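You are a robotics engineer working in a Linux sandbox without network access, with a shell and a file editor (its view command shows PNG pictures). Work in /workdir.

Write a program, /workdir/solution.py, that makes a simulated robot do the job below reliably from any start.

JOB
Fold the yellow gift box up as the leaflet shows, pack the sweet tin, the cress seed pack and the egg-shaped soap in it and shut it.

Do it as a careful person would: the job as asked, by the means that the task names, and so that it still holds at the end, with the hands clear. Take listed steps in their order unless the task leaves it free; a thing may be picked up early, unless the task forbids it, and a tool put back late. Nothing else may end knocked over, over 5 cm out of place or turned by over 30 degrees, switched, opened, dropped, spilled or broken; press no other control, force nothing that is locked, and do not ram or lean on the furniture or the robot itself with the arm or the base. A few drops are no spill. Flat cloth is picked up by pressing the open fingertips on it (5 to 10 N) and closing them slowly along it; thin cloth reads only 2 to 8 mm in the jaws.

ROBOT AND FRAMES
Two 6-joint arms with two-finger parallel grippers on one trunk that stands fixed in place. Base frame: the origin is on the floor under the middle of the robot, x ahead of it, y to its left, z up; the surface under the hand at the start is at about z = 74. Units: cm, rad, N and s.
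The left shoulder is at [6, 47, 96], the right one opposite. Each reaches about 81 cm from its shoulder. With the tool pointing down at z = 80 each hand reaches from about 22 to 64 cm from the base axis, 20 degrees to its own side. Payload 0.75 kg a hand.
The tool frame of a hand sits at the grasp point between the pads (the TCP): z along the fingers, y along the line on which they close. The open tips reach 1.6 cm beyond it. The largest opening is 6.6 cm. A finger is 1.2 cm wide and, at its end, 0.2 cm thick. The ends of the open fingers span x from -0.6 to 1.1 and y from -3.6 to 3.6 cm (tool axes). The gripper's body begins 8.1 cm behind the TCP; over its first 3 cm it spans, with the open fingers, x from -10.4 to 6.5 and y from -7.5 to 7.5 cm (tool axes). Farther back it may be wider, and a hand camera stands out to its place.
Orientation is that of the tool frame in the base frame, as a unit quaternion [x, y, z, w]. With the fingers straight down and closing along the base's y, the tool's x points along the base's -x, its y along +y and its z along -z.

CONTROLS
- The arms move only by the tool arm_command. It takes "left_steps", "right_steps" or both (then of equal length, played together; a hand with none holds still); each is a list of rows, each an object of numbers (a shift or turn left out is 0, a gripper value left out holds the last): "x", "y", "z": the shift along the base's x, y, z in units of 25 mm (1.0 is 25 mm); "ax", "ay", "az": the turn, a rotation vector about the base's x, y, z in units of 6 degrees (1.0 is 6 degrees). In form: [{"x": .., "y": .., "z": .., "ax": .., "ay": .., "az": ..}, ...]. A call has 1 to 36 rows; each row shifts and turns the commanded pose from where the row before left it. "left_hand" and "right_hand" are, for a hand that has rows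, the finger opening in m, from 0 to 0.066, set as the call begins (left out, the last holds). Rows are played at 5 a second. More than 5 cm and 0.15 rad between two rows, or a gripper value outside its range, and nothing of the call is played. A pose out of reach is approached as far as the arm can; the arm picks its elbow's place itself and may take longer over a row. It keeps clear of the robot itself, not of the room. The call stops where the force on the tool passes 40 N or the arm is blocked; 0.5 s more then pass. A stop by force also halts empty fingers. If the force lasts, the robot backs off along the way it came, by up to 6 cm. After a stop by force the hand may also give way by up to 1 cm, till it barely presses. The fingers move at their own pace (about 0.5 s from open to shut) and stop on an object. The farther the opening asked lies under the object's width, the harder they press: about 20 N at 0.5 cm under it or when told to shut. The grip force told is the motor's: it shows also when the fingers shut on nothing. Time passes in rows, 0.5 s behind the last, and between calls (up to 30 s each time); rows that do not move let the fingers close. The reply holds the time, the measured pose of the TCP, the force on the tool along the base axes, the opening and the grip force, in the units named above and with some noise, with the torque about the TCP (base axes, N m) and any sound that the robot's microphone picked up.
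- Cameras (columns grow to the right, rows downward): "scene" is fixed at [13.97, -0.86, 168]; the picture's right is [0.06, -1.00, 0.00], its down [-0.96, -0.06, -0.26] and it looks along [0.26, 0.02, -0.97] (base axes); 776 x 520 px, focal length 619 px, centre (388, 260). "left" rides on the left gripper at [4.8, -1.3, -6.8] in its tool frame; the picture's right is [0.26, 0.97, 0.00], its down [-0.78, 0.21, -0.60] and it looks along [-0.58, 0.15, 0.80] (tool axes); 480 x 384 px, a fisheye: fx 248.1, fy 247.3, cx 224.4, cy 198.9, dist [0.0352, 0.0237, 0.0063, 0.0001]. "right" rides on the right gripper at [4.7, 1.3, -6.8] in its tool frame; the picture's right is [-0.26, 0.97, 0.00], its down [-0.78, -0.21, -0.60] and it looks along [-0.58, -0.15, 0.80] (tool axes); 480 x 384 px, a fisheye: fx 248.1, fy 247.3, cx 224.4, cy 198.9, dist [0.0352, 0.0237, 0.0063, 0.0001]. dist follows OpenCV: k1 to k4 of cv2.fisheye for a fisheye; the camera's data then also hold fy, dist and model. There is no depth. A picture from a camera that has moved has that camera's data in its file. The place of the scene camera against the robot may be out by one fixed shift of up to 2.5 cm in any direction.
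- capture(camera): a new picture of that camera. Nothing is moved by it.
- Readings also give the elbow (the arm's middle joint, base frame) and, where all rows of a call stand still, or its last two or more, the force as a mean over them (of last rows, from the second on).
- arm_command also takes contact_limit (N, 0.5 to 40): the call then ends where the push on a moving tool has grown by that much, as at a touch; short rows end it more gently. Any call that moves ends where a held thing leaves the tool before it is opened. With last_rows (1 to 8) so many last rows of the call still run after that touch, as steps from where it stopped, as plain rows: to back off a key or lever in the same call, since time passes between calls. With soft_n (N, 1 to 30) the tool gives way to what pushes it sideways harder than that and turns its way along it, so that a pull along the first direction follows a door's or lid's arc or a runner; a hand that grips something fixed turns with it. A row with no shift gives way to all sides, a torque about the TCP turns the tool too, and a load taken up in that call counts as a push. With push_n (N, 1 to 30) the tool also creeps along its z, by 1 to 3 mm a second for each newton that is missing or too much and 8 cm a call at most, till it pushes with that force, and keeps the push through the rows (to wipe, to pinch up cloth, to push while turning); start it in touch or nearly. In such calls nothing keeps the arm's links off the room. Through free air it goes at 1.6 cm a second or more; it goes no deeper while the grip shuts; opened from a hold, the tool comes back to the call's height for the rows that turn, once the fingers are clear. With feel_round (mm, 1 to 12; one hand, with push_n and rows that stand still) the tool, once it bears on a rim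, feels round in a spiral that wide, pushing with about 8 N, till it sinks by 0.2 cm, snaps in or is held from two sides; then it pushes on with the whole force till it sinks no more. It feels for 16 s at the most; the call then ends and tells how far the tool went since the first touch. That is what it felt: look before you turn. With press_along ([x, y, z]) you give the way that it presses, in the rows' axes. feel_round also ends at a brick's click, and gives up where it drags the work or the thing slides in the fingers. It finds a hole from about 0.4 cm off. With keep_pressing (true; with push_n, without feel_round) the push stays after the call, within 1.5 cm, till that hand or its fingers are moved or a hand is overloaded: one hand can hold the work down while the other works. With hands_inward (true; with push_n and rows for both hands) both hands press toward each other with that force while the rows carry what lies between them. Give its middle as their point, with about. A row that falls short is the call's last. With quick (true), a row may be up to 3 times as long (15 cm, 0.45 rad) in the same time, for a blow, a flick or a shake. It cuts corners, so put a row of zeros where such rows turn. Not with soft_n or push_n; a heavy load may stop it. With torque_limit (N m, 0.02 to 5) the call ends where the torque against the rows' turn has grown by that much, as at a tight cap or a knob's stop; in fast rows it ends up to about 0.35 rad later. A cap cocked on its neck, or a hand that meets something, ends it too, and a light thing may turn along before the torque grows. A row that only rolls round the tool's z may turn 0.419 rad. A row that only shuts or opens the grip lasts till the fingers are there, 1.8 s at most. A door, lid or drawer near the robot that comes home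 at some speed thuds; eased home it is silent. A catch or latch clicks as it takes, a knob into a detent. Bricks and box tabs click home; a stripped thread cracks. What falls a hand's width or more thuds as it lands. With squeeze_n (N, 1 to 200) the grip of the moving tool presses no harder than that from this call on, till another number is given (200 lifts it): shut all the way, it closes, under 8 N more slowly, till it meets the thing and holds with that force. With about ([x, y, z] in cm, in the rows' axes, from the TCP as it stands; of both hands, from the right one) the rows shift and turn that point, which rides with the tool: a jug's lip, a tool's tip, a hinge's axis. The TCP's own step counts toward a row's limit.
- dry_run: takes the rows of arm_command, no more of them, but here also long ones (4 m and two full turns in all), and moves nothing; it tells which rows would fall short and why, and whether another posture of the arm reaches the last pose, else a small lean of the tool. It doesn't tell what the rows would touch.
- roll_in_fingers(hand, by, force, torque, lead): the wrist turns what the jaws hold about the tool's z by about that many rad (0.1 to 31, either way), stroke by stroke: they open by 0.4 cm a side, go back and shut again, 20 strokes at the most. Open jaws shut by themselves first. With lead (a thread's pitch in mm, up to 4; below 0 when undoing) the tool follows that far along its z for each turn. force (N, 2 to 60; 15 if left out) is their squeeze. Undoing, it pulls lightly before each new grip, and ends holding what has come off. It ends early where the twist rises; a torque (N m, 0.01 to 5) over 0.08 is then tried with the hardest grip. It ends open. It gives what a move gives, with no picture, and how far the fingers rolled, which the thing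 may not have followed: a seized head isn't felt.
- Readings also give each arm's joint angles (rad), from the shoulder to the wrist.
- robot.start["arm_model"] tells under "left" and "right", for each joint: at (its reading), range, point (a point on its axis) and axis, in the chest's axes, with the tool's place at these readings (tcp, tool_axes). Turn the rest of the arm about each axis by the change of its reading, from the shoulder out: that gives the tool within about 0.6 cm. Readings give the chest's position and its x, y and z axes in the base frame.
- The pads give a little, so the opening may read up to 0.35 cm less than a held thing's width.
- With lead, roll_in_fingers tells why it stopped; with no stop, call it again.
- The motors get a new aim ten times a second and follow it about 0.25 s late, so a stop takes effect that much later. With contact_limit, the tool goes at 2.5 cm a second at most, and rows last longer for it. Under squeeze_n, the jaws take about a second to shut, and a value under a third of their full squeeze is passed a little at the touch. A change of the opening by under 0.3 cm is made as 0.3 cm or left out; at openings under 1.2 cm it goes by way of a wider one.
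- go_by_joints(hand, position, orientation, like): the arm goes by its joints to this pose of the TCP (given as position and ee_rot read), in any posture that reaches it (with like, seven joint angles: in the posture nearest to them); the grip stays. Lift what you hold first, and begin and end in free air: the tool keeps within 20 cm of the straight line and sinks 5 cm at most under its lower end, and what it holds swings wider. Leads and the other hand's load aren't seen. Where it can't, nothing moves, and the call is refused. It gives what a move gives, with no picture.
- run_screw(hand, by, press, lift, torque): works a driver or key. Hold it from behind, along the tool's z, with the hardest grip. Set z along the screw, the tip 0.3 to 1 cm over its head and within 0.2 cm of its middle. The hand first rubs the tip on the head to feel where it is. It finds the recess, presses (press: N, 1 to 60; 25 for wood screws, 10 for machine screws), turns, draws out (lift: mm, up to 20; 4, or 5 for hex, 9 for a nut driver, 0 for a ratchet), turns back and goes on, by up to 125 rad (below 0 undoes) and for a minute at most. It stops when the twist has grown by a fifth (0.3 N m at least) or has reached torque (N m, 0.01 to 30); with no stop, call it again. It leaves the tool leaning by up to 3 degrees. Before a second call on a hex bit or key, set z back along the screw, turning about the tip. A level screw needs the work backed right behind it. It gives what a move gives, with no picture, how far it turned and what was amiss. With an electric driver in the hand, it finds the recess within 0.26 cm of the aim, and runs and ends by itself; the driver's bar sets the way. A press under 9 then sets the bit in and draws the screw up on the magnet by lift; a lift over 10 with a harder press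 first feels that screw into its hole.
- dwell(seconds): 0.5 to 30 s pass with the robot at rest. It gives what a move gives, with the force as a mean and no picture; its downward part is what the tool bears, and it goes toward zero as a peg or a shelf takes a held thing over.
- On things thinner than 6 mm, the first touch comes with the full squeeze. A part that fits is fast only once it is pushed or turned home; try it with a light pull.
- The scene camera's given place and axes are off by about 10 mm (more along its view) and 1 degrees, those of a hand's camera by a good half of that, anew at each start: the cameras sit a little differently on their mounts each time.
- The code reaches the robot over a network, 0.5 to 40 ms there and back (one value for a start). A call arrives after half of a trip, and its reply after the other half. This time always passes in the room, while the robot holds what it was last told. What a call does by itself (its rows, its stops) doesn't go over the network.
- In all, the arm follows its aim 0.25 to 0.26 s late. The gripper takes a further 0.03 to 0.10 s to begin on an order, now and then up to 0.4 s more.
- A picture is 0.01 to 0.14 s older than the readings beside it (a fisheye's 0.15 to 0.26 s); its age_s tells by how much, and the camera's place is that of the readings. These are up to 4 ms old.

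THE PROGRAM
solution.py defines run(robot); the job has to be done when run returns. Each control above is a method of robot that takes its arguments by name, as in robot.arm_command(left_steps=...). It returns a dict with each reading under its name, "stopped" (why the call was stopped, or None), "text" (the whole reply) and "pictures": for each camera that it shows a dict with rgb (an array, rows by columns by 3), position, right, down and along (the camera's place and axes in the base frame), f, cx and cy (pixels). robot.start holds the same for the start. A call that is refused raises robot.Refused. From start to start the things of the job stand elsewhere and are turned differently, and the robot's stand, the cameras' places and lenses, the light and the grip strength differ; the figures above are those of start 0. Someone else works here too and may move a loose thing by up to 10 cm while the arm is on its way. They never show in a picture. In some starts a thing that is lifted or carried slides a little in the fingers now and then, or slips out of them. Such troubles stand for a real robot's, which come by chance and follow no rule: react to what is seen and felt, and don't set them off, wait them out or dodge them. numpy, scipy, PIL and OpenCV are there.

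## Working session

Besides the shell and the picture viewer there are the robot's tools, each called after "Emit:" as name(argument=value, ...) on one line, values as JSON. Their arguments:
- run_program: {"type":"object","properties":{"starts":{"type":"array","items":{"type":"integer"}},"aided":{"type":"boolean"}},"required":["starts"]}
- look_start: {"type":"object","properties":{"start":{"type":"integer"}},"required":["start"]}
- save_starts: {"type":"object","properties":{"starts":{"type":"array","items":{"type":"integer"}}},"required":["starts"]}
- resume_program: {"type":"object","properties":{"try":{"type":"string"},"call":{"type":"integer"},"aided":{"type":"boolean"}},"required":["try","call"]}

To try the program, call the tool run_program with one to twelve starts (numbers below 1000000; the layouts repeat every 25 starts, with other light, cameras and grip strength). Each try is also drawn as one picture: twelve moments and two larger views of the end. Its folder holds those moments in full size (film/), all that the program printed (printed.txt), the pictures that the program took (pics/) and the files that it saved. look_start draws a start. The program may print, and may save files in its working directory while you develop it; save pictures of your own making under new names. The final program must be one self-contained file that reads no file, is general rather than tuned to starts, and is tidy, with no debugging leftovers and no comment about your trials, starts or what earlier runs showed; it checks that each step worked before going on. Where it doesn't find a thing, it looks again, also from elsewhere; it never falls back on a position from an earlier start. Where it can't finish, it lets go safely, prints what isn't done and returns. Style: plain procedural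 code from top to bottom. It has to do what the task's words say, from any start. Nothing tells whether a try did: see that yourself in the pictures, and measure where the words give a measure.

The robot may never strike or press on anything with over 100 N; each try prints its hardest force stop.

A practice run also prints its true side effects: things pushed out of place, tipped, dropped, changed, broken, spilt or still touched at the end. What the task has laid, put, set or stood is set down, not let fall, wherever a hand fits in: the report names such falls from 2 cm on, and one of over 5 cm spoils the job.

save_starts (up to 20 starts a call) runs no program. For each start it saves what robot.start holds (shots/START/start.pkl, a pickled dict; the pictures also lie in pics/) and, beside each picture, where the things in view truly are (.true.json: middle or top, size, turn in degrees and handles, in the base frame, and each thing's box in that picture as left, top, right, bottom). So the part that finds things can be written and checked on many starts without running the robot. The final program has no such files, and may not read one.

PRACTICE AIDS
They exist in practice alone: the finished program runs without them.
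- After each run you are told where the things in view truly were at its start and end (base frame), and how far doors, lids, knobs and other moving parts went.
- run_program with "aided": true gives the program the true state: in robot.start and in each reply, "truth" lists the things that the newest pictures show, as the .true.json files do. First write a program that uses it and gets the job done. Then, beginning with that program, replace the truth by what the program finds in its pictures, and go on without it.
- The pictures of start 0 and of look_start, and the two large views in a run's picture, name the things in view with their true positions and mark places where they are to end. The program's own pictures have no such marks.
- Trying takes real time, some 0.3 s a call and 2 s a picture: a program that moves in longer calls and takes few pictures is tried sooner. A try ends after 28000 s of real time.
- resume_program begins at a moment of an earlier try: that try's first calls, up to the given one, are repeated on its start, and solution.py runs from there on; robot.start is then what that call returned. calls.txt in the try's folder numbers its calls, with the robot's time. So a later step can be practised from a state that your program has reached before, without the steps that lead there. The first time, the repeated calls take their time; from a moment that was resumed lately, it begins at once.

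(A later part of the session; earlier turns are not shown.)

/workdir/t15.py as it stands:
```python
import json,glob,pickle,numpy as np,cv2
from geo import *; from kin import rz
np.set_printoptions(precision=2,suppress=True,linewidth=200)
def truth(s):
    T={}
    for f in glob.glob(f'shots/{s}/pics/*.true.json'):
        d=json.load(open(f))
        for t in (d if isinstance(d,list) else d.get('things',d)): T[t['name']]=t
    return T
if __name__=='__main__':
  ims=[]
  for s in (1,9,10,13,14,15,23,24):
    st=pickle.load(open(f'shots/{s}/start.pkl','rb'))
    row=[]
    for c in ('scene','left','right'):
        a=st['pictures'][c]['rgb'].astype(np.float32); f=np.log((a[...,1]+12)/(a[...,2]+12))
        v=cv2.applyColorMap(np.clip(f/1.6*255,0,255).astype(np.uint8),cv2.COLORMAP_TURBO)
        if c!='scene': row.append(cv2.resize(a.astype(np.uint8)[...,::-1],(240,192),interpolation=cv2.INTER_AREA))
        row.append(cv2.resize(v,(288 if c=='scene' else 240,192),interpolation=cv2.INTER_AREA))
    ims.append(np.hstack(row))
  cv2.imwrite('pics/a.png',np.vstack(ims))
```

```bash
cd /workdir && cat final/d_pack.py && cat final/dev.py final/x2.py && cat t33.py && cat o.sh
```

```text
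# ---------------------------------------------------------------- the three things

def thing_grip(place, yaw, slope):
    """Level jaws round a thing on the table, closing along the heading yaw, the tool sloping across that."""
    tool = turn(Z, yaw - 90) @ turn(Y, -slope) @ DOWN
    return np.array([*place[:2], TABLE + 0.6]) - tool @ [0.3, 0, 1.4], tool


def plan_carry(side, name, goal, goal_yaws, slopes, most_askew):
    """The easiest row of poses from a grip on the thing to the goal, or None."""
    x, y, facing = PLACES[name]
    across, along = THINGS[name]
    others = [place[:2] for other, place in PLACES.items() if other != name]
    options = []
    for skew, slope in itertools.product(range(0, 360, 10), slopes):
        yaw, askew = facing + skew, abs((skew + 90) % 180 - 90) * (along > across)
        over_corners = name == "cress seed pack" and 20 < askew < 80
        if askew <= most_askew and not over_corners and feasible(side, thing_grip((x, y), yaw, slope)):
            fingers = [[x, y] + way * 3.8 * turn(Z, yaw)[:2, 0] for way in (1, -1)]
            crowded = sum(max(0, 4.5 - np.linalg.norm(place - other)) for place in fingers for other in others)
            options += [(2 * askew + 100 * crowded + 0.1 * abs(swing) + 15 * slopes.index(slope), yaw, swing, slope)
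                        for goal_yaw in goal_yaws for swing in (goal_yaw - yaw) % 360 - np.array([0, 360])]
    for _, yaw, swing, slope in sorted(options):
        poses = [thing_grip(step[:2], step[2], slope) for step in np.linspace([x, y, yaw], [*goal[:2], yaw + swing], 13)]
        if all(feasible(side, pose) for pose in poses[::-1]):
            return poses
    return None


def pick_up(side, name, plan):
    """Grip the thing, after a last look from close by. Returns the poses to carry it along, or None."""
    for _ in range(3):
        poses, expected = plan(), PLACES[name]
        if not poses:
            return None
        hover = backed(poses[0], 7)
        travel(side, raised(ARMS[side].aim, 9), raised(hover, 11), hover, hover, hover, grip=OPEN, squeeze_n=200)
        if not any(spot_thing(look(camera), name) for camera in (side, SCENE)):
            return None
        if np.linalg.norm(PLACES[name][:2] - expected[:2]) < 1.5:
            break
    poses = plan()
    if not poses:
        return None
    travel(side, backed(poses[0], 6))
    move(side, shifted(poses[0], 2.5 * Z), poses[0], step=1.2)
    if measured(side)[0][2] < poses[0][0][2] + 0.6:
        move(side, *[poses[0]] * 6, grip=0, squeeze_n=15)
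        if THINGS[name][0] - 0.6 < width(side) < THINGS[name][1] + 0.4:
            ARMS[side].carrying = True
            return poses
    move(side, poses[0], poses[0], shifted(poses[0], 6 * Z), grip=OPEN)
    return None


def carry(side, *goals, **options):
    """Move with a thing in the jaws; tells whether it is still there."""
    if ARMS[side].carrying:
        move(side, *goals, **options)
    ARMS[side].carrying &= width(side) > 2.5
    return ARMS[side].carrying


def shift_plan(side, name, goal):
    return plan_carry(side, name, goal, range(0, 360, 15), (30, 40, 15, -30, 48), 90)


def hand_over_place(name):
    """A place within both hands' reach that is neither on the box's floor nor near another thing."""
    places = [np.array([x, y, TABLE]) for x in range(33, 54) for y in range(-10, 11)]
    free = [place for place in places if (abs((place - BOX.origin) @ BOX.axes) > [12, 8.5, 1]).any()
            and all(np.linalg.norm(place[:2] - PLACES[other][:2]) > 9 for other in PLACES if other != name)]
    return min(free, key=lambda place: max(np.linalg.norm(place - shoulder(side)) for side in (LEFT, RIGHT)))


def set_aside(name):
    """Put a thing out of the way on the right, where the right hand can fetch it for packing."""
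    spots = [np.array([x, y]) for y in (-46, -56) for x in (36, 45, 54)]
    for _ in range(8):
        find_thing(name)
        free = [spot for spot in spots
                if all(np.linalg.norm(spot - PLACES[other][:2]) > 7.5 for other in PLACES if other != name)]
        if min(np.linalg.norm(spot - PLACES[name][:2]) for spot in free) < 3:
            return
        side, goal = (RIGHT, free[0]) if shift_plan(RIGHT, name, free[0]) else (LEFT, hand_over_place(name))
        poses = pick_up(side, name, lambda: shift_plan(side, name, goal))
        if poses and carry(side, *[shifted(pose, 2.8 * Z) for pose in poses], step=2.5):
            down = shifted(poses[-1], 0.3 * Z)
            if carry(side, down, step=1):
                ARMS[side].carrying = False
                move(side, down, down, shifted(down, 5 * Z), grip=OPEN)
        rest(side)
    require(False, f"the {name} can't be set aside")


def in_box(name):
    u, v, _ = ([*PLACES[name][:2], TABLE] - BOX.origin) @ BOX.axes
    return abs(u) < 7 and abs(v) < 4


def centre_box():
    """Find the open box and, if it has been moved, slide it back to where the hands work on it."""
    goal, axes = np.array([37.5, -2.5, TABLE]), turn(Z, -96)
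    locate(LEFT)
    if np.linalg.norm(BOX.origin - goal) < 3.5 and np.linalg.norm(turn_between(BOX.axes, axes)) < 12:
        return
    side = LEFT if side_wall_grip(LEFT) else RIGHT
    if not ARMS[side].carrying:
        hold_side_wall(side)
        move(side, take_along(side, goal, axes), step=1)
        let_go(side, 3)
        stand_by(side)
        locate(LEFT)


def pack(name, u, v, back, tilt):
    """Set a thing down on the box's floor at (u, v), the hand leaning clear of the lid and the side wall."""
    def plan():
        return plan_carry(RIGHT, name, tip((26, 5, 0), level)[0], [heading(BOX.axes[:, 0]) - 25], (-back,), 10)

    level = lean(RIGHT, 0, back, camera=Y)
    tool = turn(Y, -tilt) @ level
    for _ in range(6):
        centre_box()
        find_thing(name)
        if in_box(name):
            return
        if not plan():
            set_aside(name)
        poses = pick_up(RIGHT, name, plan)
        if poses and carry(RIGHT, *[shifted(pose, 2.8 * Z) for pose in poses], step=2.5):
            centre_box()
            down = tip((u, v, 0.72 + abs(sind(tilt)) * THINGS[name][0] / 2), tool)
            if (carry(RIGHT, tip((16, v - 3, 7.0), level), raised(backed(down, 5), 9), step=2.5)
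                    and carry(RIGHT, backed(down, 2), down, step=1)):
                ARMS[RIGHT].carrying = False
                move(RIGHT, down, down, backed(down, 8), grip=width(RIGHT) + 0.7, step=1, squeeze_n=200)
        move(RIGHT, raised(ARMS[RIGHT].aim, 9), tip((20, -1, 9), level))
        stand_by(RIGHT)
    require(False, f"the {name} can't be packed")


# ---------------------------------------------------------------- the lid

LID_HINGE = np.array([0, 5.11, 5.28])
LID_LENGTH = 9.97


def up_lid(angle):
    """The way from hinge to tip of a lid that is turned by this angle from upright."""
    return cosd(angle) * Z - sind(angle) * Y


def fold_wing(side, height, give):
    name, tool = NAME[side] + " wing", from_side_over(side, 65)
    for _ in range(3):
        hinge = LID_HINGE + side * 7.79 * X + height * up_lid(BOX.folds["lid"])
        caught = crease_flap(side, hinge, side * X, -Y, tool, -15, 3.4, give)
        stand_by(side)
        if caught:
            BOX.folds[name] = 92
            return
        see_lid(side)
    require(False, f"the lid's {name} won't fold in")


def fold_lid_flaps():
    """The tuck flap is creased short of square, so that it springs against the front wall and keeps the lid shut."""
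    for _ in range(3):
        centre_box()
        grip = tip((-6.3, 5.11, 11.3), from_side_over(LEFT, 65))
        travel(LEFT, backed(grip, 12), grip, grip=5, step=2)
        if pinch(LEFT):
            break
        let_go(LEFT, 5, 12)
        stand_by(LEFT)
    require(width(LEFT) < 1, "the lid can't be gripped")
    locate(RIGHT)
    tool = from_side(RIGHT, 20)
    travel(RIGHT, tip((20, 5, 24), tool))
    creased = any(crease_flap(RIGHT, LID_HINGE + [1, 0, LID_LENGTH], Z, -Y, tool, -15, 3.6, opening=1.3) for _ in range(3))
    require(creased, "the tuck flap won't fold in")
    BOX.folds["tuck"] = 77
    travel(RIGHT, tip((20, 5, 21), tool))
    stand_by(RIGHT)
    locate(RIGHT)
    fold_wing(RIGHT, 6.2, 0)
    hold_side_wall(RIGHT)
    let_go(LEFT, 5, 8)
    fold_wing(LEFT, 3.8, 1.2)


def on_lid(angle, opening, back):
    """The left hand's rear fingertip on the outside of the lid, the tool leaning back by this angle."""
    tool = turn(X, back) @ from_side(LEFT, 14)
    return tip(LID_HINGE - 0.5 * X + 7.77 * up_lid(angle) + 0.12 * up_lid(angle - 90), tool, finger(tool, opening, Y))


def span(tuck):
    """The opening that holds lid and tuck flap as a V, with the flap folded by this angle."""
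    return 4.4 * cosd(tuck / 2) + 0.15


def vee(angle, tuck):
    return on_lid(angle, span(tuck), max(-12, tuck / 2 - 90 + angle))


def grip_lid(angle):
    """Sweep the tuck flap down with the left hand's front finger, until it lies between the jaws with the lid."""
    def sweeping(tuck):
        corner = LID_HINGE - 0.5 * X + LID_LENGTH * up_lid(angle)
        return tip(corner + 3.6 * up_lid(angle + tuck) + 0.3 * up_lid(angle + tuck - 90), tool, finger(tool, 6, -Y))

    tool = turn(X, angle / 2) @ from_side(LEFT, 14)
    travel(LEFT, tip((-16, 3, 22), from_side(LEFT, 20)), backed(sweeping(60), 4), sweeping(60), grip=6)
    move(LEFT, *map(sweeping, np.linspace(60, 125, 6)), step=1)
    move(LEFT, vee(angle, 138), step=0.6)
    move(LEFT, grip=span(138))


def lower_lid(start):
    """Turn the lid down until the tuck flap is behind the front wall, let the flap out and press the lid home."""
    move(LEFT, *[vee(angle, 138) for angle in np.linspace(start, 72, 8)], step=1)
    for tuck in (122, 108, 95):
        move(LEFT, vee(72, tuck), grip=span(tuck), step=1)
    move(LEFT, on_lid(74, 4, 10), grip=4)
    move(LEFT, on_lid(82, 4, 0), on_lid(90, 4, 0), step=0.6)
    move(LEFT, *[on_lid(90, 4, 0)] * 4, load=-8 * Z)
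    lift_off(LEFT)


def shut_lid():
    slide_box(RIGHT, 38, 7, -95)
    see_lid(LEFT)
    grip_lid(BOX.folds["lid"])
    let_go(RIGHT, 3, 6)
    move(RIGHT, tip((20, -7, 10), lean(RIGHT, 0, 35)))
    stand_by(RIGHT)
    for _ in range(3):
        lower_lid(BOX.folds["lid"])
        wait(5)
        see_lid(LEFT, RIGHT)
        if BOX.folds["lid"] > 78:
            return
        grip_lid(BOX.folds["lid"])
    require(False, "the lid won't stay shut")



# ======== DEV HARNESS
import pickle, traceback, time
np.set_printoptions(precision=2,suppress=True,linewidth=200)
DEV=SimpleNamespace(n=0,log=[],truth={},A={},marks={},out=[],fits=[])
RESUME=None
def slim(r): return {k:v for k,v in r.items() if k not in('pictures','truth')}
def say(*a): DEV.out.append(' '.join(str(x) for x in (DEV.n,*a)))
class Spy:
    def __init__(s,robot): s.r=robot; s.start=robot.start; s.Refused=robot.Refused
    def __getattr__(s,name):
        def call(**k):
            DEV.n+=1; r=getattr(s.r,name)(**k)
            e=dict(n=DEV.n,call=name,reply=slim({**LINK.reply,**r}),state=pickle.dumps((BOX,ARMS,ERRORS)))
            if name=='capture':
                p=dict(r['pictures'][k['camera']]); p['rgb']=cv2.imencode('.png',p['rgb'])[1]; e.update(cam=k['camera'],pic=p)
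                DEV.truth.update({t['name']:t for t in r.get('truth',[])}); e['truth']=dict(DEV.truth)
            else:
                extra=[l for l in r['text'].split('\n') if l and not l.startswith(('stops so','time','left_','right_','left joints','right joints','chest'))]
                if extra: say('  >>',extra)
            DEV.log.append(e); return r
        return call
def mark(name):
    DEV.marks[name]=(DEV.n,pickle.dumps((DEV.n,vars(BOX),ARMS,ERRORS,slim(LINK.reply),LINK.clicks,globals().get('PLACES')))); say('== mark',name,'t',LINK.reply['time'])
def run(robot):
    begin(Spy(robot))
    if RESUME:
        DEV.n,b,a,e,LINK.reply,LINK.clicks,pl=pickle.loads(RESUME); vars(BOX).update(b); ARMS.update(a); ERRORS.update(e)
        if pl: PLACES.update(pl)
    try: main()
    except Exception as e: say(traceback.format_exc()); print('FAILED',DEV.n,repr(e)[:150])
    finally:
        pickle.dump(DEV.log,open('log.pkl','wb')); pickle.dump(DEV.marks,open('marks.pkl','wb')); open('out.txt','w').write('\n'.join(DEV.out)+'\n')
SHORT={'front wall':'F','back wall':'B','lid':'lid','tuck flap':'tuck'}
def angles(): return {SHORT.get(n[16:]) or ''.join(w[0] for w in n[16:].split()):t['now'] for n,t in sorted(DEV.truth.items()) if 'now' in t}
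def changed():
    A=angles(); s=' '.join(f'{k}={v:.0f}' for k,v in A.items() if abs(v-DEV.A.get(k,0))>2); DEV.A.update({k:v for k,v in A.items() if abs(v-DEV.A.get(k,0))>2}); return s
def caller(): return '<'.join(f.name for f in traceback.extract_stack()[-3:-5:-1] if f.name not in('main','<genexpr>'))
_loc,_pinch,_spot,_fb=locate,pinch,spot_thing,fit_box
def fit_box(*a): r=_fb(*a); DEV.fits.append(int(r[0])); return r
def locate(*h):
    DEV.fits=[]; o,y=BOX.origin,heading(BOX.axes[:,0]); r=_loc(*h); b=DEV.truth.get('yellow gift box'); y2=heading(BOX.axes[:,0])
    say(caller(),DEV.fits,'at',BOX.origin[:2].round(1),round(y2),'moved',np.r_[(BOX.origin-o)[:2],y2-y].round(1),*(('ERR',np.r_[BOX.origin[:2]-b['centre'][:2],y2-b['yaw']].round(1),'tilt',b['tilt'],changed(),'seenF%.0f'%r['front'] if 'front' in r and 'front' not in BOX.locked else '') if b else ())); return r
def pinch(side,layers=1): r=_pinch(side,layers); say('pinch',caller(),width(side)); return r
def spot_thing(v,name):
    r=_spot(v,name); t=DEV.truth.get('egg-shaped soap' if name=='soap' else name)
    if r: say('spot',name[:5],NAME[v.camera],PLACES[name].round(1),*(('ERR',(PLACES[name][:2]-t['centre'][:2]).round(1)) if t else ()))
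    elif 'pick_up' in caller(): say('no spot',name)
    return r
_lg=let_go
def let_go(side,*a):
    if 'crease_flap' in caller(): say('squeezed',width(side))
    _lg(side,*a)
_bd=bear_down
def bear_down(side,f): a=fingertips(side); n=DEV.n; _bd(side,f); say('bear',caller(),DEV.n-n,a,fingertips(side))
_un=unload
def unload(side):
    if 'crease_front' in caller(): p=fingertips(side); say('overfold',ARMS[side].load[2],round(heading([-5.11-p[1],p[2]-.25])))
    _un(side)
_sl=see_lid
def see_lid(*h): DEV.fits=[]; _sl(*h); say('see_lid',DEV.fits,round(BOX.folds['lid']),changed())
_lag=lag
def lag(side):
    r=_lag(side)
    if 'back_ear' in caller(): say('lag',caller()[:4],round(r,1))
    return r
STAGES=['prepare','clear_table','raise_back_wall','lift_front_wall','crease_front_wall','fold_right_side','fold_left_side','pack_all','fold_lid_flaps','shut_lid']
def main():
    try:
        for s in STAGES[STAGES.index(DEV.skip)+1 if RESUME else 0:]: globals()[s](); mark(s)
        for side in (LEFT,RIGHT): withdraw(side)
    finally:
        for c in NAME: look(c)
        say('END',changed(),'widths',width(LEFT),width(RIGHT))
from dv import *
for d in sorted(sum((glob.glob('runs/0'+a) for a in sys.argv[2:]),[])):
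    L,M=load(d); S={-1:[],1:[]}
    for e in L:
        if e['call']!='arm_command': continue
        setstate(e)
        for s in(-1,1):
            p,t=ARMS[s].aim; f=(p+t@FINGERTIP-BOX.origin)@BOX.axes
            if np.linalg.norm(f-[s*8.2,-.3,1.7])<.05 and width(s)<2.5:
                z=BOX.axes.T@t[:,2]; zm=BOX.axes.T@measured(s)[1][:,2]; g=fingertips(s); h=fingertips(-s)
                S[s].append((np.degrees(np.arctan2(-s*z[0],-z[2])),np.degrees(np.arctan2(-s*zm[0],-zm[2])),width(s),s*g[0],g[1],g[2],-s*h[0],h[2],e['reply'][NAME[s]+'_wrist_force'][2],'click' in e['reply']['text']))
    for s in(1,-1):
        if sys.argv[1]=='v':
            if s<0: print(d); print(np.array(S[s])[:24])
        elif S[s]: print(d[5:],NAME[s][0],len(S[s]),'w',' '.join(f"{r[2]:.2f}"+'*'*r[-1] for r in S[s][:13]),f"| w0 {S[s][0][5]:.1f} wend {S[s][-1][5]:.1f} tilt {S[s][min(8,len(S[s])-1)][1]:.0f}")
#!/bin/sh
# o.sh run_start [from [to]] : compact log
grep -v "^  File\|^    \|spot\|^$" runs/0$1/out.txt | awk -v a=${2:-0} -v b=${3:-9999} '$1+0==0||($1>=a&&$1<=b)' | sed 's/<[a-z_]*//; s/ERR \[[^]]*\] //; s/moved //; s/  */ /g; s/(the readings.*//' | cut -c1-170
```

```bash
cd /workdir && cat final/b_vision.py
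```

```text
# ---------------------------------------------------------------- the card

def cut_panels():
    """name -> the panel it hangs on, the way it lies from that, its crease's place and its outline."""
    def mirrored(half):
        return half + [(-u, v) for u, v in half[::-1] if u]

    panels = {
        "floor": (None, X, 0, mirrored([(8.56, -5.11), (8.56, 5.11)])),
        "front": ("floor", -Y, 5.11, mirrored([(0, -9.15), (0.55, -9.3), (0.93, -9.7), (1.06, -10.21),
                                               (8.34, -10.21), (8.34, -5.11)])),
        "back": ("floor", Y, 5.11, mirrored([(8.34, 5.11), (8.34, 10.29)])),
        "lid": ("back", Y, 10.29, mirrored([(7.79, 10.29), (7.79, 20.26)])),
        "tuck": ("lid", Y, 20.26, mirrored([(7.33, 20.26), (7.33, 22.8), (7.1, 23.75), (6.65, 24.35),
                                            (6.0, 24.8), (5.1, 24.97)]))}
    ear = [(8.34, 5.3), (12.6, 5.3), (12.97, 5.7), (12.95, 8.65), (10.7, 9.97), (8.34, 10.05)]
    for side in (LEFT, RIGHT):
        own = NAME[side] + " "
        for name, parent, crease, outline in (
                ("front ear", "front", 8.34, [(u, -v) for u, v in ear]),
                ("back ear", "back", 8.34, ear),
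                ("wall", "floor", 8.56, [(8.56, -5.13), (13.77, -5.13), (13.77, 5.13), (8.56, 5.13)]),
                ("rim", own + "wall", 13.77, [(13.77, -4.85), (14.25, -4.85), (14.25, 4.85), (13.77, 4.85)]),
                ("lining", own + "rim", 14.25, [(14.25, -4.85), (19.27, -4.57), (19.27, 4.57), (14.25, 4.85)]),
                ("wing", "lid", 7.79, [(7.79, 10.4), (9.2, 11.05), (10.7, 12.5), (12.0, 14.5), (12.1, 15.3),
                                       (12.1, 18.35), (7.79, 19.9)])):
            panels[own + name] = (parent, side * X, crease, [(side * u, v) for u, v in outline])
    return panels


def edge_points(outline):
    """Points along an outline, each paired with one a hair farther along."""
    corners = np.array([(u, v, 0) for u, v in outline])
    pairs = []
    for a, b in zip(corners, np.roll(corners, -1, 0)):
        count = int(np.linalg.norm(b - a) / 0.4) + 1
        pairs += [(a + (b - a) * t, a + (b - a) * (t + 0.01)) for t in (np.arange(count) + 0.5) / count]
    return np.array(pairs)


PANELS = cut_panels()
EDGES = {name: edge_points(panel[3]) for name, panel in PANELS.items()}
PANEL_ENDS = np.cumsum([len(points) for points in EDGES.values()])[:-1]


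def panel_frames(folds):
    """Each panel's pose in the box frame, for these crease angles."""
    frames = {None: (0.1 * Z, np.eye(3))}
    for name, (parent, outward, crease, _) in PANELS.items():
        place, axes = frames[parent]
        folded = axes @ turn((outward[1], -outward[0], 0), folds.get(name, 0))
        frames[name] = place + (axes - folded) @ outward * crease, folded
    return frames


def card_edges(origin, axes, folds):
    frames = panel_frames(folds)
    return origin + np.concatenate([frames[name][0] + EDGES[name] @ frames[name][1].T for name in PANELS]) @ axes.T


# ---------------------------------------------------------------- seeing

def make_view(camera, picture):
    view = SimpleNamespace(camera=camera, lens=picture)
    view.mount = picture["position"], frame(np.array(picture["along"]), np.array(picture["right"]))
    if camera != SCENE:
        place, tool = reading(camera)
        view.joints = joints_for(camera, (place, tool))
        view.mount = tool.T @ (view.mount[0] - place), tool.T @ view.mount[1]
    red, green, blue = cv2.split(cv2.GaussianBlur(picture["rgb"].astype(np.float32), (0, 0), 0.7) + 12)
    view.red, view.yellow, view.bright = np.log(red / green), np.log(green / blue), red - 12
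    return view


def look(camera):
    LINK.reply = {**LINK.reply, **LINK.robot.capture(camera=NAME[camera])}
    return make_view(camera, LINK.reply["pictures"][NAME[camera]])


def camera_pose(view, errors=None):
    errors = ERRORS[view.camera] if errors is None else errors
    place, axes = view.mount[0] + errors[6:9], turn_by(errors[9:]) @ view.mount[1]
    if view.camera == SCENE:
        return place, axes
    tcp, tool = arm_chain(view.camera, view.joints + errors[:6])[0]
    return tcp + tool @ place, tool @ axes


def project(view, pose, points):
    lens = view.lens
    seen = (points - pose[0]) @ pose[1]
    angle = np.arctan2(np.linalg.norm(seen[..., :2], axis=-1), seen[..., 2])
    if "dist" in lens:
        angle = np.minimum(angle, 1.7)
        radius = angle * np.polyval([*lens["dist"][::-1], 1], angle**2)
    else:
        radius = np.tan(np.minimum(angle, 1.4))
    return [lens["cx"], lens["cy"]] + unit(seen[..., :2]) * radius[..., None] * [lens["f"], lens.get("fy", lens["f"])]


def sample(image, pixels):
    return map_coordinates(image, [pixels[..., 1], pixels[..., 0]], order=1)


def match_outline(view, pose, edges, reach):
    """Pair the model's outline with the steps from card to table seen within reach (cm) of it."""
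    pixels, ahead = project(view, pose, edges).transpose(1, 0, 2)
    normals = unit(ahead - pixels)[:, ::-1] * [1, -1]
    covered = np.zeros(view.yellow.shape, np.uint8)
    for polygon, outward in zip(np.split(pixels, PANEL_ENDS), np.split(normals, PANEL_ENDS)):
        outward *= np.sign(cv2.contourArea(polygon.astype(np.float32), True))
        cv2.fillPoly(covered, [np.round(polygon).astype(np.int32)], 255)
    scale = view.lens["f"] / np.linalg.norm(edges[:, 0] - pose[0], axis=1)
    free = [sample(covered, pixels + normals * np.maximum(3, gap * scale)[:, None]) == 0 for gap in (0.2, 0.6)]
    index = np.flatnonzero(free[0] & free[1] & (sample(covered, pixels) > 0))
    pixels, normals, scale = pixels[index], normals[index], scale[index]

    offsets = np.arange(-44, 44.1, 0.5)
    line = pixels[:, None] + normals[:, None] * offsets[:, None]
    yellow, red, bright = (sample(image, line) for image in (view.yellow, view.red, view.bright))
    inside, outside, offsets = yellow[:, :-12], yellow[:, 12:], offsets[6:-6]
    wood = (outside > 0.14) & (outside < 0.58) & (red[:, 12:] > 0) & (bright[:, 12:] > 75)
    drop = yellow[:, 4:-8] - yellow[:, 8:-4]
    peak = (drop >= np.roll(drop, 1, 1)) & (drop > np.roll(drop, -1, 1))
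    nearness = 1 - (offsets / np.clip(reach * scale, 2.5, 40)[:, None])**2
    score = np.where(peak & wood & (inside > 0.48) & (inside > outside + 0.25) & (drop > 0.08), drop * nearness, 0)
    rows = np.flatnonzero(score.max(1, initial=0) > 0)
    best = score[rows].argmax(1)
    before, top, after = (drop[rows, best + k] for k in (-1, 0, 1))
    offset = offsets[best] + 0.25 * (before - after) / (before - 2 * top + after)
    return SimpleNamespace(index=index[rows], pixels=pixels[rows] + normals[rows] * offset[:, None],
                           normals=normals[rows] / scale[rows, None])


def misses(view, pose, edges, match):
    """How far (cm) each matched point of the model lies from the edge seen."""
    return np.sum((project(view, pose, edges[match.index, 0]) - match.pixels) * match.normals, 1)


def fit_outline(views, model, x, spread, reaches):
    """Fit model(x) = (camera poses, card edges) to the views. Also tells how many points agree in each."""
    def residuals(x, size):
        poses, edges = model(x)
        return [misses(view, pose, edges, match) / size for view, pose, match in zip(views, poses, matches)]

    for reach in reaches:
        poses, edges = model(x)
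        matches = [match_outline(view, pose, edges, reach) for view, pose in zip(views, poses)]
        x = solve(lambda x: np.concatenate(residuals(x, reach / 3)), x, spread, 3)
    return x, matches, [np.sum(abs(r) < 1) for r in residuals(x, 0.15)]


def search_card(view, folds, yaws):
    """Roughly where on the table the card shows in this view: its origin and axes."""
    pose = camera_pose(view)
    grid = np.dstack([*np.meshgrid(np.arange(-20, 90, 0.5), np.arange(-70, 70, 0.5)), np.full((280, 220), TABLE)])
    pixels = project(view, pose, grid)
    card = (sample(view.yellow, pixels) > 0.58) & (sample(view.red, pixels) > -0.02)
    evidence = np.where(card, 1, -1.0 * (sample(view.bright, pixels) > 100)).astype(np.float32)
    found = []
    for yaw in yaws:
        rays = card_edges(BOX.origin, turn(Z, yaw), folds)[:, 0] - pose[0]
        shadow = pose[0] + rays * (TABLE - pose[0][2]) / rays[:, 2:] - BOX.origin
        shape = np.zeros((141, 141), np.float32)
        for polygon in np.split(shadow[:, :2] * 2 + 70, PANEL_ENDS):
            cv2.fillPoly(shape, [np.round(polygon).astype(np.int32)], 1)
        _, score, _, (column, row) = cv2.minMaxLoc(cv2.matchTemplate(evidence, shape, cv2.TM_CCORR))
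        found.append((score, yaw, row, column))
    _, yaw, row, column = max(found)
    return grid[row + 70, column + 70], turn(Z, yaw)


def sight_blank(view, yaws):
    """Find the flat blank in one view, trusting the camera's pose only roughly."""
    origin, axes = search_card(view, {}, yaws)
    place, lens_axes = camera_pose(view)

    def model(x):
        return [(place + x[3] * Z, turn_by(x[4:]) @ lens_axes)], card_edges(origin + [*x[:2], 0], turn(Z, x[2]) @ axes, {})

    spread = np.array([2, 2, 4, 1, 2, 2, 0.1]) if view.camera != SCENE else np.array([2, 2, 4, 1, 0.01, 0.01, 0.01])
    x, (view.match,), (view.agreeing,) = fit_outline([view], model, np.zeros(7), spread, (2.5, 1.5, 1, 0.5, 0.3))
    return origin + [*x[:2], 0], turn(Z, x[2]) @ axes


def fit_errors(views):
    """Find the errors of the arms and cameras, and the blank's place, that make all views agree."""
    def model(x):
        errors = x[3:].reshape(3, 12)
        return ([camera_pose(view, errors[view.camera + 1]) for view in views],
                card_edges(BOX.origin + [*x[:2], 0], turn(Z, x[2]) @ BOX.axes, {}))

    def residuals(x):
        poses, edges = model(x)
        return np.concatenate([misses(view, pose, edges, view.match) for view, pose in zip(views, poses)])

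    of_arm, of_scene = [0.05] * 6 + [0.8] * 3 + [0.6] * 3, [0.05] * 6 + [1.5] * 3 + [1.0] * 3
    spread = np.array([5, 5, 5] + of_arm + of_scene + of_arm) / 3
    x = np.concatenate([np.zeros(3), ERRORS[LEFT], ERRORS[SCENE], ERRORS[RIGHT]])
    for size in (2, 0.5):
        x = solve(lambda x: residuals(x) / size, x, spread, 3)
    x, _, agreeing = fit_outline(views, model, x, spread, (0.8, 0.4))
    BOX.origin, BOX.axes = BOX.origin + [*x[:2], 0], turn(Z, x[2]) @ BOX.axes
    ERRORS[LEFT], ERRORS[SCENE], ERRORS[RIGHT] = x[3:].reshape(3, 12)
    return agreeing


def viewpoints(side, count):
    """Poses, as unlike each other as can be, from which this hand's camera sees the blank."""
    middle = BOX.origin + 4 * BOX.axes[:, 1]
    poses = []
    for tilt, way, spin in itertools.product((10, 35, 60), range(0, 360, 45), range(0, 360, 30)):
        tool = turn(turn(Z, way) @ X, tilt) @ turn(Z, spin) @ DOWN
        lens, sight = tool @ [4.8, 1.3 * side, -6.8], tool @ unit(np.array([-0.7, -0.18 * side, 0.7]))
        place = middle - 27 * sight - lens
        line = stretch(side, (place, tool))
        place = place - unit(line) * max(0, np.linalg.norm(line) - 53)
        place = np.clip(place, [26, -35, TABLE + 15], [middle[0] + 3, 35, TABLE + 28])
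        if sight[2] < -0.5 and unit(middle - place - lens) @ sight > cosd(28) and feasible(side, (place, tool)):
            poses.append((place, tool))
    joints = np.array([joints_for(side, pose) for pose in poses])
    apart = np.linalg.norm((joints[:, None] - joints) * [2, 2, 2, 1, 2, 1], axis=2)
    chosen = [apart.sum(1).argmin()]
    while len(chosen) < count:
        chosen.append(apart[chosen].min(0).argmax())
    return [poses[i] for i in sorted(chosen, key=lambda i: joints[i, 5])]


def calibrate():
    """Show the flat blank to all three cameras, to learn where they and the fingertips truly are."""
    for _ in range(3):
        views = [look(SCENE)]
        BOX.origin, BOX.axes = sight_blank(views[0], range(0, 360, 3))
        for side in (LEFT, RIGHT):
            for pose in viewpoints(side, 10):
                travel(side, *[pose] * 5)
                views.append(look(side))
            rest(side)
        views.append(look(SCENE))
        for view in views[1:]:
            sight_blank(view, heading(BOX.axes[:, 0]) + np.arange(-15, 16, 3))
        views = [view for view in views if view.agreeing > 60 or view.camera == SCENE]
        agreeing = fit_errors(views)
        for side in (LEFT, RIGHT):
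            ARMS[side].aim = measured(side)
        good = [view.camera for view, count in zip(views, agreeing) if count > max(50, 0.6 * view.agreeing)]
        if good.count(SCENE) == 2 and min(good.count(LEFT), good.count(RIGHT)) >= 6:
            return
    require(False, "the cameras don't agree on where the blank lies")


def fit_box(views, origin, axes, folds):
    """Fit the box's place and its loose creases to the views, from this guess."""
    loose = [name for name in folds if name not in BOX.locked]

    def state(x):
        bent = {name: folds[name] + change for name, change in zip(loose, x[3:])}
        return origin + [*x[:2], 0], turn(Z, x[2]) @ axes, {**folds, **bent}

    poses = [camera_pose(view) for view in views]
    spread = np.array([0.7, 0.7, 3] + [0.8 if name in ("front", "back") else 2.0 for name in loose])
    x, _, agreeing = fit_outline(views, lambda x: (poses, card_edges(*state(x))), 0 * spread, spread,
                                 (2, 2, 1.2, 0.7, 0.4))
    return (sum(agreeing), *state(x))


def locate(*hands):
    """Bring the box's place up to date; returns the crease angles seen."""
    for cameras in ((SCENE, *hands), (SCENE, LEFT, RIGHT)):
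        views = [look(camera) for camera in cameras]
        found = search_card(views[0], BOX.folds, heading(BOX.axes[:, 0]) + np.arange(-45, 46, 5))
        near, afar = (fit_box(views, *guess, BOX.folds) for guess in ((BOX.origin, BOX.axes), found))
        agreeing, origin, axes, folds = afar if afar[0] > 1.15 * near[0] else near
        if agreeing > 120:
            BOX.origin, BOX.axes = origin, axes
            return folds
    require(False, "the box can't be made out")


def see_lid(*hands):
    """Bring the box's place and the lid's angle up to date, wherever the lid may stand."""
    views = [look(camera) for camera in (SCENE, *hands)]
    fits = [fit_box(views, BOX.origin, BOX.axes, {**BOX.folds, "lid": guess}) for guess in range(0, 91, 15)]
    _, BOX.origin, BOX.axes, folds = max(fits, key=lambda fit: fit[0])
    BOX.folds["lid"] = folds["lid"]


THINGS = {"sweet tin": (4.6, 4.6), "cress seed pack": (3.6, 5.5), "soap": (4.0, 5.4)}  # width and length
THING_HEIGHT, TIN_LID_HEIGHT = 1.85, 0.6  # of the tin, only the lid is coloured
PLACES = {}  # thing -> x, y and the heading of its width, as last seen


def thing_colours(view, name):
    """Masks of the pixels that surely, and that perhaps, show this thing."""
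    if name == "cress seed pack":
        return (view.red < -0.2) & (view.yellow > 0.25), (view.red < -0.1) & (view.yellow > 0.12)
    magenta, warm = view.red - view.yellow, view.red + view.yellow > 0.07
    return (magenta > 0.3) & (warm == (name == "sweet tin")), magenta > 0.19


def fit_thing(name, seen, eye):
    """Fit the thing's shape to the points, level with its top, that it hides from the eye."""
    angles = np.arange(0, 360, 10)
    ways = np.stack([cosd(angles), sind(angles)], 1)
    shape = (np.sign(ways.round(3)) if name == "cress seed pack" else ways) * THINGS[name] / 2
    depth = TIN_LID_HEIGHT if name == "sweet tin" else THING_HEIGHT
    extent = (seen @ ways.T).max(0)
    fits = []
    for yaw in (0, 45, 90, 135):
        guess = np.array([*seen.mean(0), yaw])

        def residuals(x):
            top = guess[:2] + x[:2] + shape @ turn(Z, guess[2] + x[2])[:2, :2].T
            foot = top + (eye[:2] - top) * depth / (eye[2] - TABLE - THING_HEIGHT + depth)
            beyond = (np.vstack([top, foot]) @ ways.T).max(0) - extent
            return (beyond - np.clip(beyond.mean(), -0.15, 0.2)) / 0.3

        x = solve(residuals, np.zeros(3), np.array([3, 3, 40.0]), 6)
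        fits.append((0.3 * np.sqrt(np.mean(residuals(x)**2)), tuple(guess + x)))
    return min(fits)


def spot_thing(view, name):
    """Note where the thing lies if this view shows all of it; tells whether it did."""
    pose = camera_pose(view)
    sure, perhaps = thing_colours(view, name)
    sure = cv2.morphologyEx(sure.astype(np.uint8), cv2.MORPH_OPEN, np.ones((3, 3)))
    x, y = np.meshgrid(np.arange(10, 85, 0.15), np.arange(-70, 55, 0.15))
    grid = np.dstack([x, y, np.full_like(x, TABLE + THING_HEIGHT)])
    pixels, fits = project(view, pose, grid).astype(np.float32), []
    for margin in (7, 45):
        count, labels = cv2.connectedComponents(cv2.dilate(sure, np.ones((margin, margin))))
        labels = cv2.remap((labels * perhaps).astype(np.float32), pixels, None, cv2.INTER_NEAREST)
        blobs = (grid[labels == label, :2] for label in range(1, count))
        fits += [fit_thing(name, blob, pose[0]) for blob in blobs if 8 < len(blob) * 0.15**2 < 50]
    if not fits or min(fits)[0] > 0.22:
        return False
    PLACES[name] = np.array(min(fits)[1])
    return True


def find_thing(name):
    """Look for the thing from where the cameras are, then from more and more places."""
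    if any(spot_thing(look(camera), name) for camera in (SCENE, RIGHT, LEFT)):
        return
    rest(LEFT)
    rest(RIGHT)
    for x, y, yaw in ((32, -45, 0), (36, -18, 0), (36, 18, 0), (30, -18, 85), (30, 18, -85), (30, 42, -70)):
        side = RIGHT if y < 0 else LEFT
        travel(side, *[(np.array([x, y, 96.0]), turn(Z, yaw) @ DOWN)] * 3)
        seen = any(spot_thing(look(camera), name) for camera in (side, SCENE))
        rest(side)
        if seen:
            return
    require(False, f"the {name} can't be found")
```

```bash
cd /workdir && cat mock2.py && cat dv.py && cat ed.py && cat mk2.py
```

```text
import sys,pickle,numpy as np, solution as M, kin, traceback
from scipy.spatial.transform import Rotation as Rot
from t15 import truth
G=dict(vars(kin)); G['HANDS']=('left','right'); exec(open('src/chk.py').read(),G)
N=M.NAME
def go(s):
    T=truth(s); T['soap']=T['egg-shaped soap']; opens={'left':6.6,'right':6.6}; P={n:np.array([*T[n]['centre'][:2],T[n]['yaw']+90*(n[0]=='c')]) for n in M.THINGS}; held={}; SEEN={}
    class R:
        Refused=KeyError
        def __init__(r): r.start=pickle.load(open(f'shots/{s}/start.pkl','rb')); r.n=0
        def reply(r):
            o=dict(text='click',stopped=None,time=r.n)
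            for k in (-1,1):
                p,Q=M.ARMS[k].aim; h=N[k]; w=max(opens[h],.08 if any(f.name=='pinch' for f in traceback.extract_stack()) and not any(f.name=='hold_side_wall' for f in traceback.extract_stack()) else .5)
                if opens[h]>1 and h in held: P[held.pop(h)]=np.array([*(p+Q@[.3,0,1.4])[:2],M.heading(Q[:,1])])
                for n in P:
                    if opens[h]==0 and np.linalg.norm(p-[*P[n][:2],75])<2.2: held[h]=n
                if h in held: w=M.THINGS[held[h]][0]
                o.update({h+'_position':p,h+'_ee_rot':Rot.from_matrix(Q).as_quat(),h+'_width':w,h+'_finger_force':1,h+'_wrist_force':[0,0,0]})
            return o
        def arm_command(r,**k):
            r.n+=1
            for h in opens:
                if h+'_hand' in k: opens[h]=k[h+'_hand']*100
            W=G['WORST']; E=M.card_edges(M.BOX.origin,M.BOX.axes,M.BOX.folds)[:,0]
            st=[f for f in traceback.extract_stack() if 'solution' in f.filename and f.name not in('move','send','call','main','run','carry')]; free=any(f.name=='travel' for f in st)
            if 'left_steps' in k and 'right_steps' in k:
                n=len(ROWS)//2; ROWS[:]=[(a[0],{'left':a[1]['left'],'right':b[1]['right']}) for a,b in zip(ROWS[:n],ROWS[n:])]
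            for side,poses in ROWS:
                G['check'](poses,opens); p,Q=poses[N[side]]; Y=(E-p)@Q
                if not any(f.name in('slide_box','rock_box') for f in st[-1:]):
                  for m,(_,eq) in G['hand_cloud'](N[side],opens[N[side]]).items():
                    d=round(float((Y@eq[:,:3].T+eq[:,3]).max(1).min()),1)
                    if d<.5 and m[0]!='f' or d<0 and free: W[m+'-card']=min(d,W.get(m+'-card',9))
            ROWS.clear(); W2={k:v for k,v in W.items() if not('reach' in k and v>2.5 or 'finger' in k and 'table' in k and v>-.6)}
            key='<'.join(f'{f.name}:{f.lineno}' for f in st[::-1] if f.name!='travel')
            if W2 and SEEN.get('last')!=W2: print(s,key[:60],W2)
            SEEN['last']=W2; W.clear(); return r.reply()
        def dwell(r,**k): return r.reply()
    def cal(): b=T['yellow gift box']; M.BOX.origin=np.array([*b['centre'][:2],74.]); M.BOX.axes=M.turn(M.Z,b['yaw'])
    def spot(v,n): M.PLACES[n]=P[n].copy(); return True
    M.calibrate=cal; M.bear_down=lambda *a:None; M.look=lambda c:None; M.spot_thing=spot; M.locate=lambda *h,**k:dict(M.BOX.folds); M.crease_angle=lambda n,*a,**k:M.BOX.folds.get(n,0)
    LID=iter([0,53,90]); M.see_lid=lambda *h:M.BOX.folds.update(lid=next(LID))
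    SH=iter([(0,9),(8,0),(0,-9),(-7,0),(7,-7),(7,7)]); cb=M.__dict__.setdefault('_cb',M.centre_box)
    def cb2(): M.BOX.origin=M.BOX.origin+[*next(SH,(0,0)),0]; cb()
    M.centre_box=cb2
    r=R(); M.begin(r)
    try:
        for st in M.STAGES[:int(sys.argv[1])]: getattr(M,st)()
    except RuntimeError as e: print(s,'FAIL',e)
ROWS=[]; _row=M.row_to
def row(side,pose,load): r=_row(side,pose,load); ROWS.append((side,{N[k]:M.ARMS[k].aim for k in(-1,1)})); return r
M.row_to=row
for s in sys.argv[2:]: go(int(s))
import pickle,glob,sys
from solution import *
def load(d):
    L=pickle.load(open(d+'/log.pkl','rb')); M=pickle.load(open(d+'/marks.pkl','rb')); return L,M
def setmark(M,name):
    n,b,a,e,LINK.reply,LINK.clicks,pl=pickle.loads(M[name][1]); vars(BOX).update(b); ARMS.update(a); ERRORS.update(e)
def setstate(e):
    b,a,er=pickle.loads(e['state']); vars(BOX).update(vars(b)); ARMS.update(a); ERRORS.update(er); LINK.reply=e['reply']
def viewof(e):
    LINK.reply=e['reply']; p=dict(e['pic']); p['rgb']=cv2.imdecode(p['rgb'],1); v=make_view({'left':-1,'scene':0,'right':1}[e['cam']],p); v.e=e; return v
def draw(v,edges=None,match=None,k=1):
    im=cv2.resize(v.lens['rgb'],None,fx=k,fy=k,interpolation=cv2.INTER_CUBIC)
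    edges=card_edges(BOX.origin,BOX.axes,BOX.folds) if edges is None else edges
    for P,c in ((project(v,camera_pose(v),edges[:,0]),(0,0,255)),(match.pixels if match else [],(255,0,0))):
        for p in P:
            x,y=np.round((p+.5)*k-.5).astype(int)
            if 0<=x<im.shape[1] and 0<=y<im.shape[0]: im[y,x]=c
    return im
def sheet(ims,cols,f='pics/a.png'):
    h=max(i.shape[0] for i in ims); w=max(i.shape[1] for i in ims); ims=[np.pad(i,((0,h-i.shape[0]),(0,w-i.shape[1]),(0,0))) for i in ims]; ims+=[ims[0]*0]*(-len(ims)%cols)
    cv2.imwrite(f,np.vstack([np.hstack(ims[i:i+cols]) for i in range(0,len(ims),cols)])[...,::-1])
def truepose(T):
    P=lambda n:np.array(T['yellow gift box '+n]['pivot']); b=T['yellow gift box']
    return f"z{b['centre'][2]-74:.1f} tilt{b['tilt']} F{P('front wall')[2]-74:.1f} B{P('back wall')[2]-74:.1f} L{P('left outer wall')[2]-74:.1f} R{P('right outer wall')[2]-74:.1f}"
import re
def sub(f,a,b):
    s=open(f).read(); assert s.count(a)==1,(f,a,s.count(a)); open(f,'w').write(s.replace(a,b))
def fn(f,name,new):
    s=open(f).read(); m=re.search(r'^def '+name+r'\(.*?(?=\n\n\n|\n*\Z)',s,re.S|re.M); assert m,name
    open(f,'w').write(s[:m.start()]+new.strip('\n')+s[m.end():])
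A,B,C,D,R='final/a_base.py','final/b_vision.py','final/c_fold.py','final/d_pack.py','final/z_run.py'
import sys,pickle,glob
# mk2.py x1[,x2] [run mark]   |  mk2.py final
src=''.join(open(f).read() for f in sorted(glob.glob('final/[a-e]_*.py'))+['final/z_run.py'])
if sys.argv[1]!='final':
    src+=open('final/dev.py').read()
    if len(sys.argv)>2:
        d=glob.glob("runs/0"+sys.argv[2]+("" if "_" in sys.argv[2] else "_*"))[0]; n,st=pickle.load(open(d+'/marks.pkl','rb'))[sys.argv[3]]
        src+=f"RESUME={st!r}\nDEV.skip={sys.argv[3]!r}\n"; print(d,'call',n)
    for f in sys.argv[1].split(','): src+=open(f'final/{f}.py').read()
open('solution.py','w').write(src.rstrip()+'\n'); compile(src,'s','exec')
```

```bash
cd /workdir && cat src/chk.py && python t33.py s 54_* 2>&1 | cut -c1-150
```

```text
from scipy.spatial import ConvexHull, cKDTree
def cuboid(x,y,z): return np.array([(a,b,c) for a in x for b in y for c in z],float)
def hand_parts(h,o):
    P={}
    for s in (-1,1):
        P[f'finger{s}']=np.r_[cuboid((-.3,.9),(s*o/2,s*(o/2+.2)),(1.6,)),cuboid((-2,2.4),(s*o/2,s*(o/2+3)),(-5.3,-7.5))]
    P['rail']=cuboid((-3,3),(-7.5,7.5),(-7.5,-10)); P['d405']=cuboid((-10.4,-3),(-2.5,2.5),(-9.5,-14.5))
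    c=1.3*SG[h]; P['cube']=cuboid((3,6.5),(c-1.8,c+1.8),(-6.6,-10)); P['body']=cuboid((-3,3),(-3,3),(-10,-22))
    return P
def edge_pts(V):
    H=ConvexHull(V); E={tuple(sorted((t[i],t[(i+1)%3]))) for t in H.simplices for i in range(3)}
    return np.concatenate([np.linspace(V[a],V[b],int(np.linalg.norm(V[a]-V[b])/.7)+2) for a,b in E]),H.equations
_HC={}
def hand_cloud(h,o):
    k=(h,round(o,1))
    if k not in _HC: _HC[k]={n:edge_pts(V) for n,V in hand_parts(h,o).items()}
    return _HC[k]
WORST={}
def check(poses,opens):
    C={}
    def note(k,v,lim):
        if v<lim and v<WORST.get(k,1e9): WORST[k]=round(float(v),2)
    for h,(p,R) in poses.items():
        q=ik(h,p,R); note(h[0]+' q6',3.0-abs(q[5]),.12); note(h[0]+' q4',3.0-abs(q[3]),.12); note(h[0]+' q2',1.22-q[1],.08); note(h[0]+' q5lo',q[4],.25); note(h[0]+' q5hi',2.2-q[4],.1)
        note(h[0]+' reach',60.5-np.linalg.norm(p-R[:,2]*19.974-[6,-47.*SG[h],96]),3.5)
        C[h]={n:X@R.T+p for n,(X,_) in hand_cloud(h,opens[h]).items()}
        for n,X in C[h].items():
            if n[0]!='f': note(f'{h[0]} {n}-table',X[:,2].min()-74,1.3)
            else: note(f'{h[0]} {n}-table',X[:,2].min()-74,-.1)
            note(f'{h[0]} {n}-trunk',np.hypot(np.maximum(X[:,0]-18,0),np.maximum(X[:,2]-83,0)).min(),2)
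    if np.linalg.norm(poses['left'][0]-poses['right'][0])<30:
        for a,b in (HANDS,HANDS[::-1]):
            for n,X in C[a].items():
                Y=(X-poses[b][0])@poses[b][1]
                for m,(_,eq) in hand_cloud(b,opens[b]).items():
                    d=(Y@eq[:,:3].T+eq[:,3]).max(1).min()
                    if d<2 and d<WORST.get('hands',(9,))[0]: WORST['hands']=(round(float(d),1),a[0]+n,b[0]+m)
def boxcheck(A,lim=.6):
    out=[]
    for n,P in folded(A)[0].items():
        P=P@S['B'].T+S['O']; c=P.mean(0); X=np.concatenate([np.linspace(a,b,12) for a,b in zip(P,np.roll(P,-1,0))]); X=np.concatenate([c+(X-c)*f for f in (1,.8,.6,.4,.2)])
        for h in HANDS:
            Y=(X-S['aim'][h][0])@S['aim'][h][1]
            for m,(_,eq) in hand_cloud(h,S['open'][h]).items():
                d=(Y@eq[:,:3].T+eq[:,3]).max(1).min()
                if d<lim and m[0]!='f': out.append(f'{h[0]}{m}-{n}:{d:.1f}')
    return out
054_start1 r 9 w 0.58 0.63 0.99 0.63 0.53 0.56* 0.65 0.77 0.87 | w0 2.1 wend 2.5 tilt -14
054_start1 l 9 w 0.58 0.65 0.97 0.65 0.53 0.56 0.65 0.73 0.88* | w0 2.5 wend 2.5 tilt -14
054_start2 r 9 w 0.57 0.67 1.01 0.64 0.53 0.55 0.62 0.74* 0.90 | w0 2.4 wend 2.3 tilt -13
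054_start2 l 9 w 0.57 0.64 0.99 0.64 0.53 0.55 0.64 0.76* 0.92 | w0 2.2 wend 2.3 tilt -14
054_start25 r 9 w 0.53 0.65 1.03 0.63 0.53 0.55 0.63 0.73* 0.84 | w0 2.2 wend 2.4 tilt -14
054_start25 l 9 w 1.30 0.71 1.03 0.69 0.55* 0.57 0.63 0.71 0.88 | w0 2.4 wend 2.3 tilt -14
054_start28 r 9 w 0.55 0.65 1.00 0.63 0.53 0.55 0.65* 0.75 0.76 | w0 2.2 wend 2.7 tilt -13
054_start28 l 9 w 0.54 0.65 0.97 0.63 0.53 0.57 0.65 0.76* 0.93 | w0 2.5 wend 2.4 tilt -14
054_start29 r 12 w 0.55 0.66 0.97 0.65 0.55 0.55 0.61 0.65 0.73 0.81* 0.82 0.70 | w0 2.4 wend 3.3 tilt -13
054_start29 l 36 w 0.53 0.65 1.03 0.65 0.53 0.55 0.63 0.72 0.79 0.82 0.90 0.82 0.53 | w0 2.0 wend 2.6 tilt -13
054_start31 r 9 w 1.25 0.64 0.98 0.64 0.53 0.56 0.64 0.76* 0.90 | w0 2.5 wend 2.4 tilt -13
054_start31 l 9 w 0.59 0.67 0.97 0.67 0.56 0.57* 0.64 0.74 0.90 | w0 2.5 wend 2.5 tilt -13
054_start32 r 9 w 0.58 0.70 1.04 0.70 0.56 0.56 0.60 0.64 0.76* | w0 2.6 wend 3.0 tilt -13
054_start32 l 9 w 1.20 0.70 0.98 0.68 0.56 0.56 0.60* 0.68 0.76 | w0 2.8 wend 3.2 tilt -13
054_start33 r 9 w 1.33 0.83 1.04 0.71 0.56 0.58 0.65* 0.75 0.92 | w0 2.4 wend 2.3 tilt -13
054_start33 l 9 w 0.54 0.65 1.00 0.65 0.54 0.56 0.65 0.75* 0.92 | w0 2.4 wend 2.3 tilt -13
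054_start34 r 9 w 1.40 0.68 1.00 0.72 0.56 0.58 0.66* 0.78 0.94 | w0 2.5 wend 2.3 tilt -14
054_start34 l 9 w 0.56 0.68 1.04 0.68 0.54 0.56 0.62 0.72* 0.88 | w0 2.2 wend 2.2 tilt -13
054_start36 r 9 w 1.06 0.70 1.02 0.64* 0.54 0.58 0.67 0.80 0.90 | w0 2.4 wend 2.4 tilt -14
054_start36 l 9 w 0.54 0.64 0.99 0.64 0.54 0.58 0.64 0.77* 0.90 | w0 2.4 wend 2.4 tilt -14
```

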